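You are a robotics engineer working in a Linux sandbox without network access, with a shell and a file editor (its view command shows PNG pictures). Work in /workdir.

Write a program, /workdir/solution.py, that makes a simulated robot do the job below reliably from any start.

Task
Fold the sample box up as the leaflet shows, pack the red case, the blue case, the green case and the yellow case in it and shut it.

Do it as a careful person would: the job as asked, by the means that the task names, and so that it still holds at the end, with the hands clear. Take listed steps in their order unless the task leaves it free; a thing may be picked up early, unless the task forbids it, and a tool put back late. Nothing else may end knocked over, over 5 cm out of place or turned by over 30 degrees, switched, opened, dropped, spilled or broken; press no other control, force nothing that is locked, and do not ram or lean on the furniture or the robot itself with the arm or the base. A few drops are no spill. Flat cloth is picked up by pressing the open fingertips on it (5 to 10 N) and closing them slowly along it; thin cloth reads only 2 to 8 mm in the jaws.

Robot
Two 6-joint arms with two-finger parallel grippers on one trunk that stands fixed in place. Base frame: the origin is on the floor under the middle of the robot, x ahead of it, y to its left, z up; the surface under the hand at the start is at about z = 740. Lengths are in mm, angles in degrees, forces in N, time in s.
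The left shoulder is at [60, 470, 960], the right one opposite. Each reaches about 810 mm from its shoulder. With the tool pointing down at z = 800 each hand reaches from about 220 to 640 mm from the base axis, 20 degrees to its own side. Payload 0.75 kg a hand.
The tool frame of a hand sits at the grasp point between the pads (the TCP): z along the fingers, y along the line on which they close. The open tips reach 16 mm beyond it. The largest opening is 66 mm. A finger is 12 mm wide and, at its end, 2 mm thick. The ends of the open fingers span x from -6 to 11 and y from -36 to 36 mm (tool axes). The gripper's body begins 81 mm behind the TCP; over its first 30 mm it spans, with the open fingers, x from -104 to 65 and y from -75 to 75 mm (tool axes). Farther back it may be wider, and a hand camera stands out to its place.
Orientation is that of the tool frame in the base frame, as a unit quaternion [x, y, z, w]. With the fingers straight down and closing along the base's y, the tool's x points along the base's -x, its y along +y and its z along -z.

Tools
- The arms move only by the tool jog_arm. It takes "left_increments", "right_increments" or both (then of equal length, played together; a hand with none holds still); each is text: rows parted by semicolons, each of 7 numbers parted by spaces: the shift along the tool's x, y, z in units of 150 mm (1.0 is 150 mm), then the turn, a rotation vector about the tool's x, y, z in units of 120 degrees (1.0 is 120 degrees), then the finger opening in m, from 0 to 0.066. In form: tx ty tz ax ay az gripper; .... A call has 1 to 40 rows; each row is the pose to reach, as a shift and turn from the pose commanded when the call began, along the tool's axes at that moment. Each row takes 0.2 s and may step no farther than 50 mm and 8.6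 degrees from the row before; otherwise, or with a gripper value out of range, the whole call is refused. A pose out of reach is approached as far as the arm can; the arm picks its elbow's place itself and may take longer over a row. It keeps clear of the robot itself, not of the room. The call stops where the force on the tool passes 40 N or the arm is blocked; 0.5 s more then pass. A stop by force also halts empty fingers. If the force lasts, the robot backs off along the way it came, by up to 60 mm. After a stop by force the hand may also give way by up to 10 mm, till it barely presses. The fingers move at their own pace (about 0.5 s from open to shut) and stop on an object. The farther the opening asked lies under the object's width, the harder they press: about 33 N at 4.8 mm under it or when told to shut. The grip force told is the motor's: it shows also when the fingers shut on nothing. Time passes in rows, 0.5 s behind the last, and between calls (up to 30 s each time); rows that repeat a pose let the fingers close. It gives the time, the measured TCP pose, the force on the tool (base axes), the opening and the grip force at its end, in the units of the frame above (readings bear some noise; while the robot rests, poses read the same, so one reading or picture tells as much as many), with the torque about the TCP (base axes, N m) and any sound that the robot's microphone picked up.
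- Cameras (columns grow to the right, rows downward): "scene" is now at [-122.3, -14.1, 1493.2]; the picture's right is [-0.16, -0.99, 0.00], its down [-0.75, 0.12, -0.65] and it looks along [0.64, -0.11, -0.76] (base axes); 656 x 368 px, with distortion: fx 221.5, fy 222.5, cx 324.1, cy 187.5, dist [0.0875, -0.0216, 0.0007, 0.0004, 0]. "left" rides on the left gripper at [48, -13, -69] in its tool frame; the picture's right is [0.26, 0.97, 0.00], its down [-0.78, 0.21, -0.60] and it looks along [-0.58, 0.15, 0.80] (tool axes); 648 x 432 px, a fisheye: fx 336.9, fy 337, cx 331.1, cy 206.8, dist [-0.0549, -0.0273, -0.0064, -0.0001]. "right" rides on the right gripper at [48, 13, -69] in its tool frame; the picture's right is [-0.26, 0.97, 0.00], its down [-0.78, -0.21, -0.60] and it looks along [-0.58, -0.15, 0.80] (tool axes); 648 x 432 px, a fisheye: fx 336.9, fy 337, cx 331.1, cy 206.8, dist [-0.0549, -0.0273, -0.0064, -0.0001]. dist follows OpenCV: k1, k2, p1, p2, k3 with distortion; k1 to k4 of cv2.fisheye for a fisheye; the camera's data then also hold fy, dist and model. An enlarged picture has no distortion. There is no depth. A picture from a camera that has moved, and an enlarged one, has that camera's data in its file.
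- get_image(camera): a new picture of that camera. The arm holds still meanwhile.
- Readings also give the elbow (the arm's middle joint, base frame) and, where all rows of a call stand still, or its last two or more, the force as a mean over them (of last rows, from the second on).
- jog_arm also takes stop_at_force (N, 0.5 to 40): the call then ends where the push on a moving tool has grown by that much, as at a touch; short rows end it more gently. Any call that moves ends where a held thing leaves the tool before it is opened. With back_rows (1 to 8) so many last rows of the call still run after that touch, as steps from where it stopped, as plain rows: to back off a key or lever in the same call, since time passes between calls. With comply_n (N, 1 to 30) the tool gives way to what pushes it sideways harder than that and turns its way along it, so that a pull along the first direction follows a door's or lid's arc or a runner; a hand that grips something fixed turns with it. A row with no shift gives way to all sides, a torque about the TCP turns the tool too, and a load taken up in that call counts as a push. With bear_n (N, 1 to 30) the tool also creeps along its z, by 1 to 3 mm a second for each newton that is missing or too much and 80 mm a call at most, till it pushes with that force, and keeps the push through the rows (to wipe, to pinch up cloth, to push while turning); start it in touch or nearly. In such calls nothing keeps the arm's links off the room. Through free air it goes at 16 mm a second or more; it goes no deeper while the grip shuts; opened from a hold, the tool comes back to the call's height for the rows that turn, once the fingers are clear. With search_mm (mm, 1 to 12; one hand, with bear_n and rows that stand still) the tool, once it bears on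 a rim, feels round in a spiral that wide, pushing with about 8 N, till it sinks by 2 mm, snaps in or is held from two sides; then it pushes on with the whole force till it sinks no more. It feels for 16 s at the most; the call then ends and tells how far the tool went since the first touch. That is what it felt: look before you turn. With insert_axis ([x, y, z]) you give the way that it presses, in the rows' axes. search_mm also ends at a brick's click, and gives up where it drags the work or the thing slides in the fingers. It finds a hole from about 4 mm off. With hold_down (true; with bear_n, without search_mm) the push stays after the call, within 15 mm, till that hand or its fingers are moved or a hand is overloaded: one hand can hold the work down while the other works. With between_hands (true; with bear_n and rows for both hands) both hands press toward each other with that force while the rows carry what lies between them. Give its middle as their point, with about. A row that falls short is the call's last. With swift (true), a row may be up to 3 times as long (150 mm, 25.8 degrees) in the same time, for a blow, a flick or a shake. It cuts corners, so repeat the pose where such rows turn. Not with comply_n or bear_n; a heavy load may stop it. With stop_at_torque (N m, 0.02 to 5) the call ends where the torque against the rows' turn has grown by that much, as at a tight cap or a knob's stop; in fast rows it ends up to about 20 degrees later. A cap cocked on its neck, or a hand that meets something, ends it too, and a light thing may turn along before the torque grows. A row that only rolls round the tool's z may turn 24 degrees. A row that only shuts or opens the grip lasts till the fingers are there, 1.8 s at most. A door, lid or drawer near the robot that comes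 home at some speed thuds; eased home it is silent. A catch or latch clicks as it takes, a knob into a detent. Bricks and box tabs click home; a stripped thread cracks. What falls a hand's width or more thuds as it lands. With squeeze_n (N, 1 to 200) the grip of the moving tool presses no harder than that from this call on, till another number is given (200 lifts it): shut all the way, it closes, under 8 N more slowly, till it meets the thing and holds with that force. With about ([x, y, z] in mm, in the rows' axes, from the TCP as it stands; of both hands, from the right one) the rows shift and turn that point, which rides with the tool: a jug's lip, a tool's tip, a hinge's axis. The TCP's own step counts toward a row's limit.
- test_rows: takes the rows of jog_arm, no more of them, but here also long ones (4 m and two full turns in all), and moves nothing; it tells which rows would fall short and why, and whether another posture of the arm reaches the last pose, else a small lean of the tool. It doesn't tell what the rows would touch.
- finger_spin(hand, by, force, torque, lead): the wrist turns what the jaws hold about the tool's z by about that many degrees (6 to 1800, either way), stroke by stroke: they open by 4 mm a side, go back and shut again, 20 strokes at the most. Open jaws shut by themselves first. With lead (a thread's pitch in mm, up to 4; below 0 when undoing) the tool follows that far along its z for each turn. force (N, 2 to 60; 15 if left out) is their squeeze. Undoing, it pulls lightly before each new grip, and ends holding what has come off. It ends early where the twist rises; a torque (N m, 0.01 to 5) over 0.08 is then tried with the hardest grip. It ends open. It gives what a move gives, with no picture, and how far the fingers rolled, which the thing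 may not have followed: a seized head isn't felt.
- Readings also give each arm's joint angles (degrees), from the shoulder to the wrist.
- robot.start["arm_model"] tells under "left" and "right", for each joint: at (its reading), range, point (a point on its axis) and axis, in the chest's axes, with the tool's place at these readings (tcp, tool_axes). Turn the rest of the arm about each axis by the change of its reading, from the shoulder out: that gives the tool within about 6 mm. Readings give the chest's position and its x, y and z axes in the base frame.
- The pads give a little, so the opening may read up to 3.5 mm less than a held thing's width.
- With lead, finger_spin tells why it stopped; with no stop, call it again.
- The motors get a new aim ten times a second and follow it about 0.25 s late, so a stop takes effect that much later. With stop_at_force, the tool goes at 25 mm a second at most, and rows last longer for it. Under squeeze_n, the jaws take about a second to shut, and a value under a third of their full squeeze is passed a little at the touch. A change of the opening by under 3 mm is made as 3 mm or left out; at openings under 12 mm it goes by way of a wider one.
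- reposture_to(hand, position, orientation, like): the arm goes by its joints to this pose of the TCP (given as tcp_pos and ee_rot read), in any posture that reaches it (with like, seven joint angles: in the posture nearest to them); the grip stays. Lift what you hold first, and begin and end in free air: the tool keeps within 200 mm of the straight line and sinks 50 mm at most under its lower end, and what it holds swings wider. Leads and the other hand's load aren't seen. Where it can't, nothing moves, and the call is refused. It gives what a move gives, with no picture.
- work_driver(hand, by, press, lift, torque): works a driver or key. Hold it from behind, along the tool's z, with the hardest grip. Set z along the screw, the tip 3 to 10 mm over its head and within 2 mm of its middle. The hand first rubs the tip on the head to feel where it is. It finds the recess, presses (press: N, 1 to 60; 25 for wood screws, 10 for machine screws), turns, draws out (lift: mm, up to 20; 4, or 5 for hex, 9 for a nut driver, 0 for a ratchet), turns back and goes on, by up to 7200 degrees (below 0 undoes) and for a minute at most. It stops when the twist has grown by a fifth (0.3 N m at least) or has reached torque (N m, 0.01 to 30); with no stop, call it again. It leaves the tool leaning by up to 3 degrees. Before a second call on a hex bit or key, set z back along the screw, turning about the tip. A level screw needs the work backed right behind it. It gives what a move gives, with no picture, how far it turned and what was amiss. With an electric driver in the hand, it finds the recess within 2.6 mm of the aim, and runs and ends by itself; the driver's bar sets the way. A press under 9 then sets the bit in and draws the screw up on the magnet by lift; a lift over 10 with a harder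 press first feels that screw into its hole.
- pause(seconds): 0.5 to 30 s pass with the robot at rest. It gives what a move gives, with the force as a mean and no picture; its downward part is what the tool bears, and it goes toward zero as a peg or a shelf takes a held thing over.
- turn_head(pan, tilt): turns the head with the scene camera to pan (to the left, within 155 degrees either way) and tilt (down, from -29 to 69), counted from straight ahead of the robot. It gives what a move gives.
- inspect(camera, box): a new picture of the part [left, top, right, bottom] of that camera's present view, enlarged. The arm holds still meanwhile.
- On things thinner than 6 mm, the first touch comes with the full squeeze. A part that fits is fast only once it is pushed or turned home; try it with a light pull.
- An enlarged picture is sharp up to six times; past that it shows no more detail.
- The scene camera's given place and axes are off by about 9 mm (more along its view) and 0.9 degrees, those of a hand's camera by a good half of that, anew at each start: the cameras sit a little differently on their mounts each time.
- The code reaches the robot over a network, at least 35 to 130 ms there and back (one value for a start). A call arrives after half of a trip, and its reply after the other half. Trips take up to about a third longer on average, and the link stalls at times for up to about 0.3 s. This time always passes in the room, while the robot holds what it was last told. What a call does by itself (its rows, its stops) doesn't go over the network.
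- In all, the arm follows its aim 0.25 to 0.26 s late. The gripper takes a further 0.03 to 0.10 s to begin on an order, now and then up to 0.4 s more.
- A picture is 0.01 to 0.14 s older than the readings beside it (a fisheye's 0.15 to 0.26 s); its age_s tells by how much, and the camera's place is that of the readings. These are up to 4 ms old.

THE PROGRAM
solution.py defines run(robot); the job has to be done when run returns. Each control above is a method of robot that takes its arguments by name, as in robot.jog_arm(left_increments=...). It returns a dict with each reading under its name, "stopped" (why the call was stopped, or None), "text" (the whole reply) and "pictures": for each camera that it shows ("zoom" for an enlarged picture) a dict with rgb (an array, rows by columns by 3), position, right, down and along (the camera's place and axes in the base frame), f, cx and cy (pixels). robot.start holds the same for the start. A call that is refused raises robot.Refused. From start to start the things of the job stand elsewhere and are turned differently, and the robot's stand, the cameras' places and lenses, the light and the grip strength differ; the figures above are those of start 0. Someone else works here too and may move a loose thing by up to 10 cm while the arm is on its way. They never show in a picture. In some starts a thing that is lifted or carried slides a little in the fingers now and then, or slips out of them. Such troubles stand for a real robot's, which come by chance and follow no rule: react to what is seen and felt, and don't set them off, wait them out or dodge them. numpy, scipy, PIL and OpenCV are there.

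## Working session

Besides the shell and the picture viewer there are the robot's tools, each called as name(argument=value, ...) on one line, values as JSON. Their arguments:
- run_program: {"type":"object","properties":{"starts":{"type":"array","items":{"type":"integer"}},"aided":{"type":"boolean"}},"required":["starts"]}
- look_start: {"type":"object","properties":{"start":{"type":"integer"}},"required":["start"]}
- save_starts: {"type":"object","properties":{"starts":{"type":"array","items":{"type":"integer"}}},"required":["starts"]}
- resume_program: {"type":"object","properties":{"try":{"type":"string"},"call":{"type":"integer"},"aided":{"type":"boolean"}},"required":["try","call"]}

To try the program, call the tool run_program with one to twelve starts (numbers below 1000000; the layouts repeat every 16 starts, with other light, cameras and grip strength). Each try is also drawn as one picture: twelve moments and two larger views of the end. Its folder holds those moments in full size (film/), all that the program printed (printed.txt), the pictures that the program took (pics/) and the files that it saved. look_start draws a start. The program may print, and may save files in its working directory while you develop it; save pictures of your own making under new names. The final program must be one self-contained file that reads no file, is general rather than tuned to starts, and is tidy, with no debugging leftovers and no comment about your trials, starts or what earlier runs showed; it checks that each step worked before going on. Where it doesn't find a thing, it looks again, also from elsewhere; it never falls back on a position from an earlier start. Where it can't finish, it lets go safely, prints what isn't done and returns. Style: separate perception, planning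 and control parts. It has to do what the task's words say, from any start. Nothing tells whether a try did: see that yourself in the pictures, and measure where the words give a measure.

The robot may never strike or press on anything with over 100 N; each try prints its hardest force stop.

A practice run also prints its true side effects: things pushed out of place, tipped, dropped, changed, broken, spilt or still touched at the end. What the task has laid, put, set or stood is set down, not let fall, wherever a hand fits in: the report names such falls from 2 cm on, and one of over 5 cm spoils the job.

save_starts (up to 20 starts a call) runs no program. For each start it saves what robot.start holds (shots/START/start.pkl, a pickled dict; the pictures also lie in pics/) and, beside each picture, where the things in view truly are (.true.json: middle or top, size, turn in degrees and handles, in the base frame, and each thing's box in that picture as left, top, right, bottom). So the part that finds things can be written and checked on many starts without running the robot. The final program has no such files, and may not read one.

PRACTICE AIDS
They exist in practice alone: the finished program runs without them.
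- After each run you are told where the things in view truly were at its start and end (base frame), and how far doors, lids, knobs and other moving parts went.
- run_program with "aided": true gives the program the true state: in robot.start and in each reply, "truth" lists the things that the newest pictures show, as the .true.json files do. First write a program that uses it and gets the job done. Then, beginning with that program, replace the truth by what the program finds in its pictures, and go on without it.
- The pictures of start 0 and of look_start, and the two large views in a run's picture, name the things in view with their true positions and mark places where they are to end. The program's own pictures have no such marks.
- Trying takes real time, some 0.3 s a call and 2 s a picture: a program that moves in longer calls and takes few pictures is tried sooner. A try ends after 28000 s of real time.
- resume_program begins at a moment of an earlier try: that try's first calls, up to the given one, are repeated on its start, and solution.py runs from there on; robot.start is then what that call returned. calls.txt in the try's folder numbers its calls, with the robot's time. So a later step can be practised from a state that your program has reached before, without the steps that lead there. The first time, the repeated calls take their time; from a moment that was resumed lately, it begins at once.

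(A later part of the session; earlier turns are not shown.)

View /tmp/x.png

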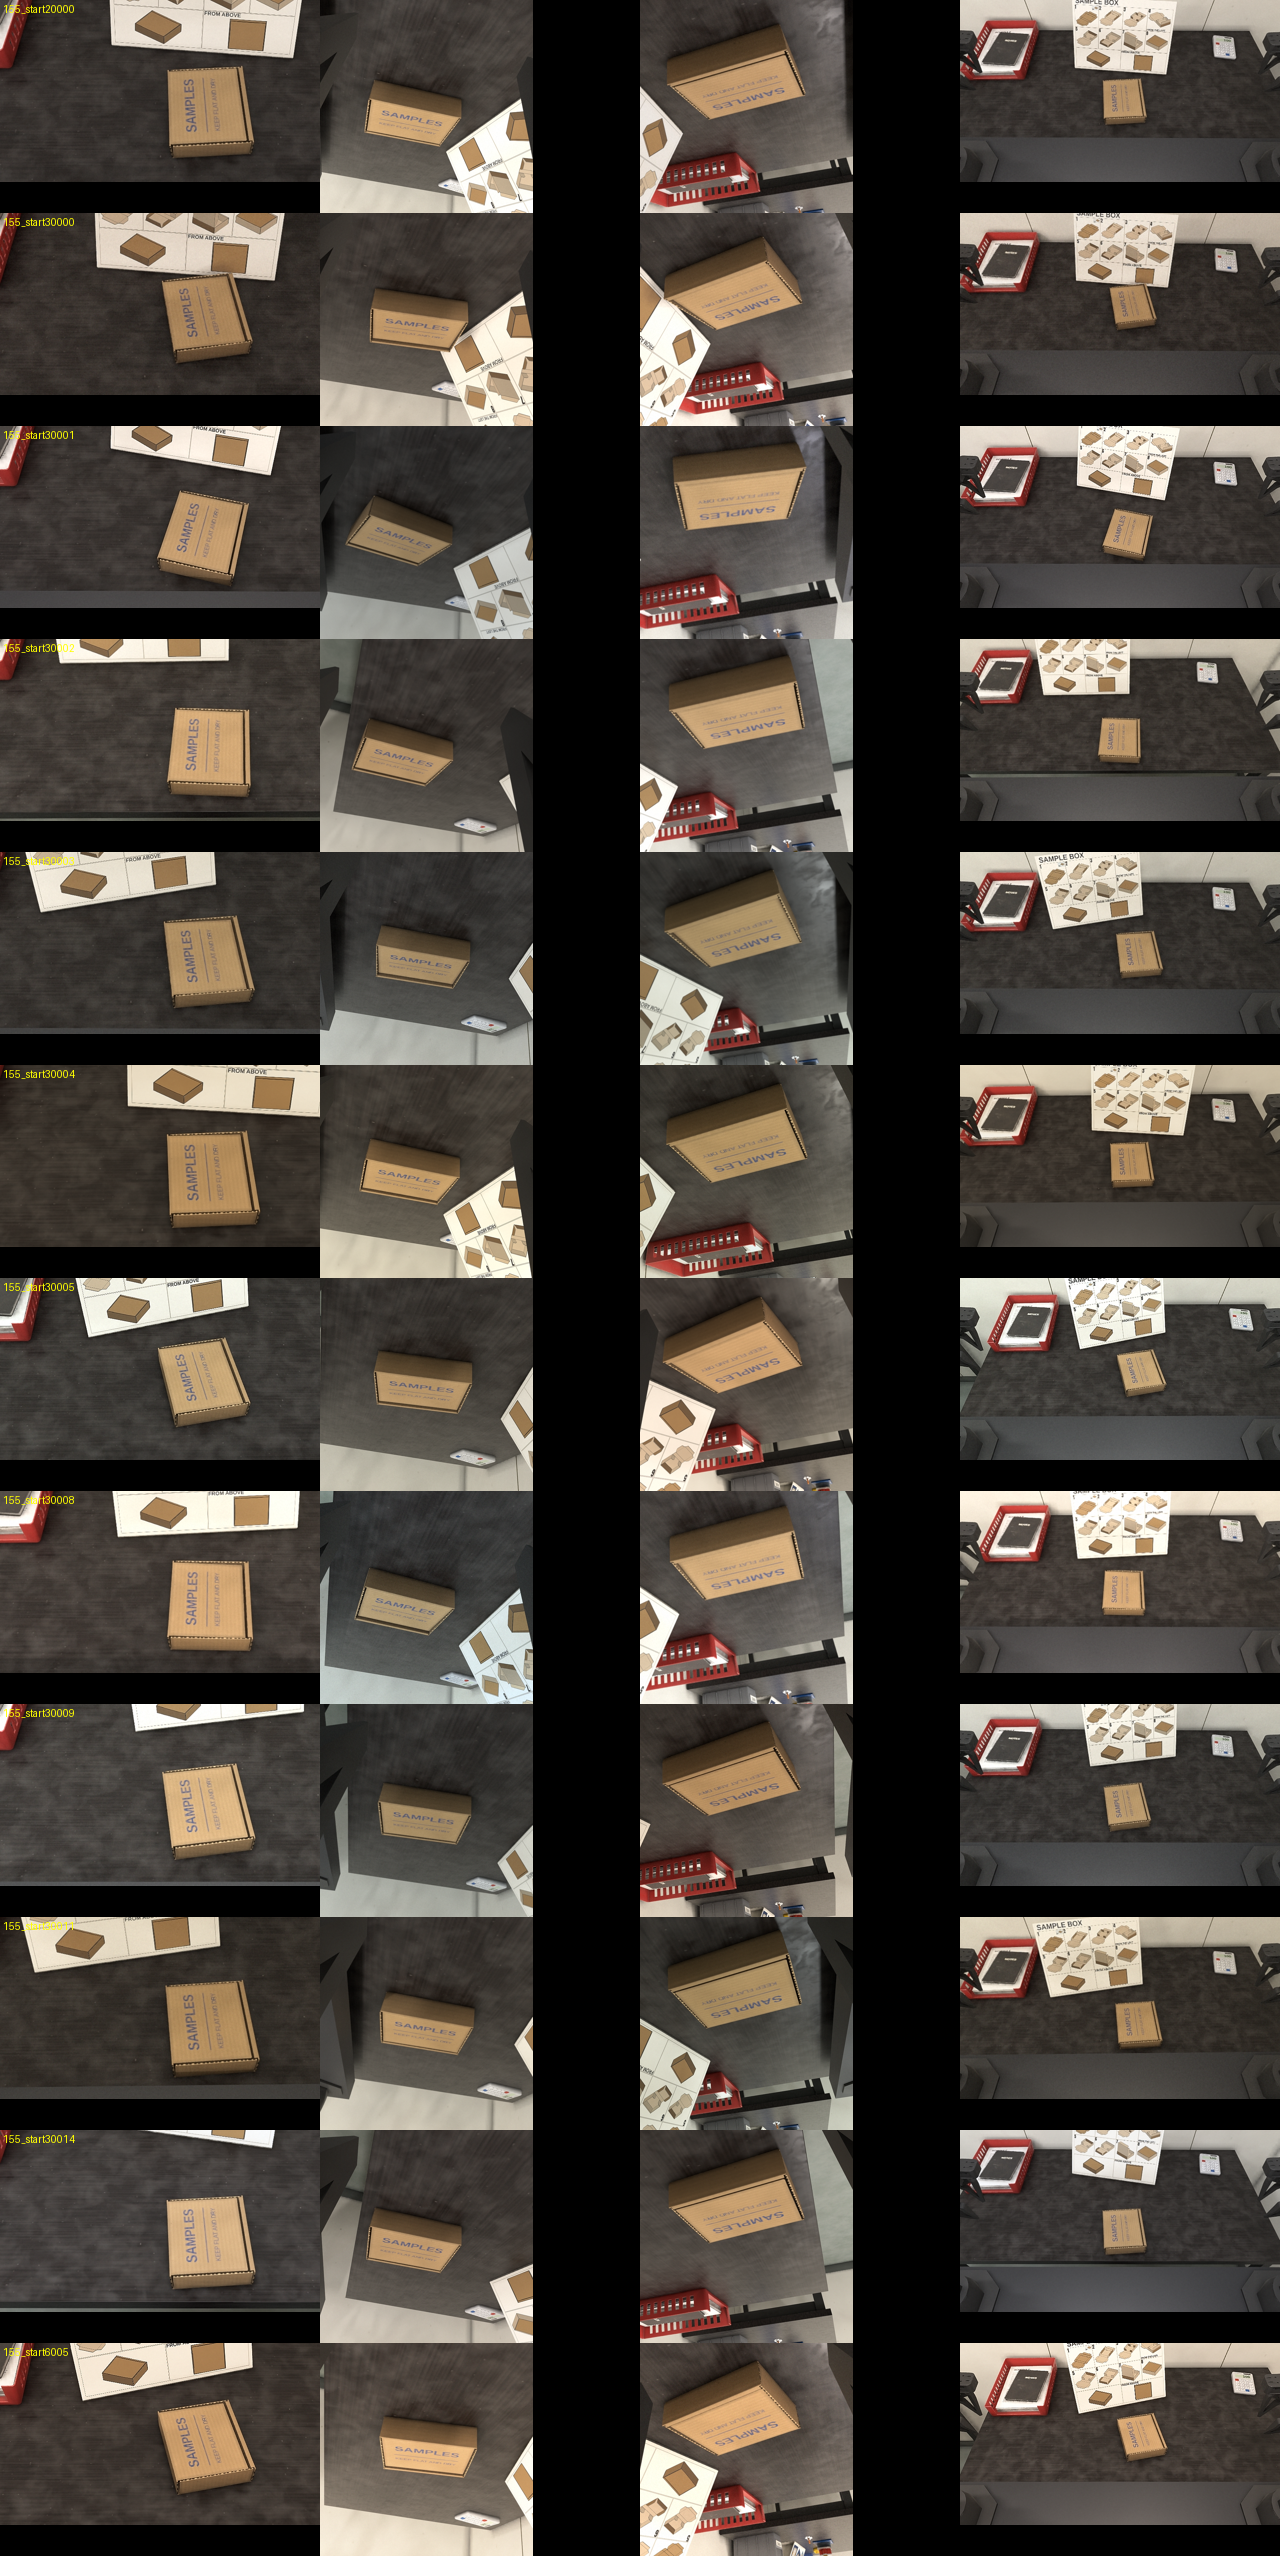

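```bash
cd /workdir && grep -nE "open\(|pickle|np\.load|imread|truth|imwrite|\.save\(" solution.py | head; echo ---; grep -niE "#.*(start [0-9]|trial|earlier run|run [0-9]+|try [0-9]+)" solution.py | head; echo ---; sed -n 1,40p solution.py; tail -60 solution.py
```

```text
---
---
"""Folds the sample box as its leaflet shows, packs the four cases in it and shuts it.

The file goes from models (geometry, arms, box) over perception, control and planning to the skills that join them.
The arms' and cameras' errors are learnt from the flat blank first. From then on the place and the hinge angles of
the box are fitted to pictures after every stroke, and each step is repeated until they show it done.
"""
import collections
import contextlib
import functools
import itertools
import re

import cv2
import numpy as np
from scipy.ndimage import map_coordinates
from scipy.spatial import cKDTree
from scipy.spatial.transform import Rotation

# ======================================================================================
# Geometry (mm, degrees; a pose is a 4 x 4 matrix)
# ======================================================================================

TABLE_Z = 740.0
UP = np.array([0.0, 0.0, 1.0])


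class Failed(Exception):
    """A step of the job could not be done."""


def vec(*values):
    return np.array(values, float)


def unit(v):
    v = np.asarray(v, float)
    return v / (np.linalg.norm(v, axis=-1, keepdims=True) + 1e-12)


def sin(deg):

    def close_lid(self):
        worker, holder = self.arrange(lid_task())
        lid, pusher = self.hands[worker.hand], self.hands[holder.hand]
        self.hold(holder)
        self.approach(worker)
        self.aim(worker)
        self.do(worker, "fold")
        self.do(holder, "off")
        self.do(worker, "low")
        self.lower_lid(lid)
        self.do(holder, "brace")
        height = lid.tip[2]
        for k in range(8):
            self.motion.move(lid.name, Way(raised(lid.goal, -4), force=(0, 0, -3), pace=2))
            if height - lid.tip[2] > 12:
                break
            if k >= 3:
                self.motion.move(pusher.name, Way(raised(pusher.goal, 5), force=pusher.force, pace=2))
        self.do(holder, "leave")
        for force in range(3, 16, 2):
            self.do(worker, "press", push=-force * UP)
            if worker.miss("press", inverse(self.estimate.box) @ lid.tool)[2] < 0:
                break
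        self.motion.pause(5)
        self.do(worker, "leave")

    def shut_lid(self):
        def shut():
            return self.angle("back") > 82 and self.angle("back") + self.angle("lid") > 176
        self.until("the lid is not shut", shut, lambda: self.raise_back() if self.angle("back") < 25 else self.close_lid(),
                   7, ["back", "lid", "flap"])

    def steps(self):
        sides = [crack_task("side-"), crack_task("side+")]
        front = [crack_task("top"), roll_task()]
        lid = [crack_task("wing-"), crack_task("wing+"), crack_task("flap"), lid_task()]
        return ([("side+", lambda: self.fold_flap("side+", sides[0], *front)),
                 ("side-", lambda: self.fold_flap("side-", *front))]
                + [(ear, lambda ear=ear: self.fold_ear(ear, *front)) for ear in ("back ear+", "back ear-", "front ear+", "front ear-")]
                + [("front", self.fold_front)]
                + [(colour, lambda colour=colour: self.pack(colour, *lid)) for colour in CASE_SPOTS]
                + [("checking the cases", lambda: self.check_cases(*lid))]
                + [(hinge, lambda k=k, hinge=hinge: self.fold_flap(hinge, *lid[k + 1:])) for k, hinge in enumerate(("wing-", "wing+", "flap"))]
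                + [("checking the cases again", lambda: self.check_cases(lid_task())), ("lid", self.shut_lid)])


def run(robot):
    job = Job(robot)
    todo = [("looking round", job.survey)] + job.steps()
    try:
        while todo:
            todo[0][1]()
            print(f"Done: {todo.pop(0)[0]}.")
    except Exception as reason:
        print(f"Stopped: {reason}. Not done: {', '.join(name for name, _ in todo)}.")
        try:
            job.retreat()
        except (Failed, robot.Refused):
            print("The hands could not be taken clear.")
```

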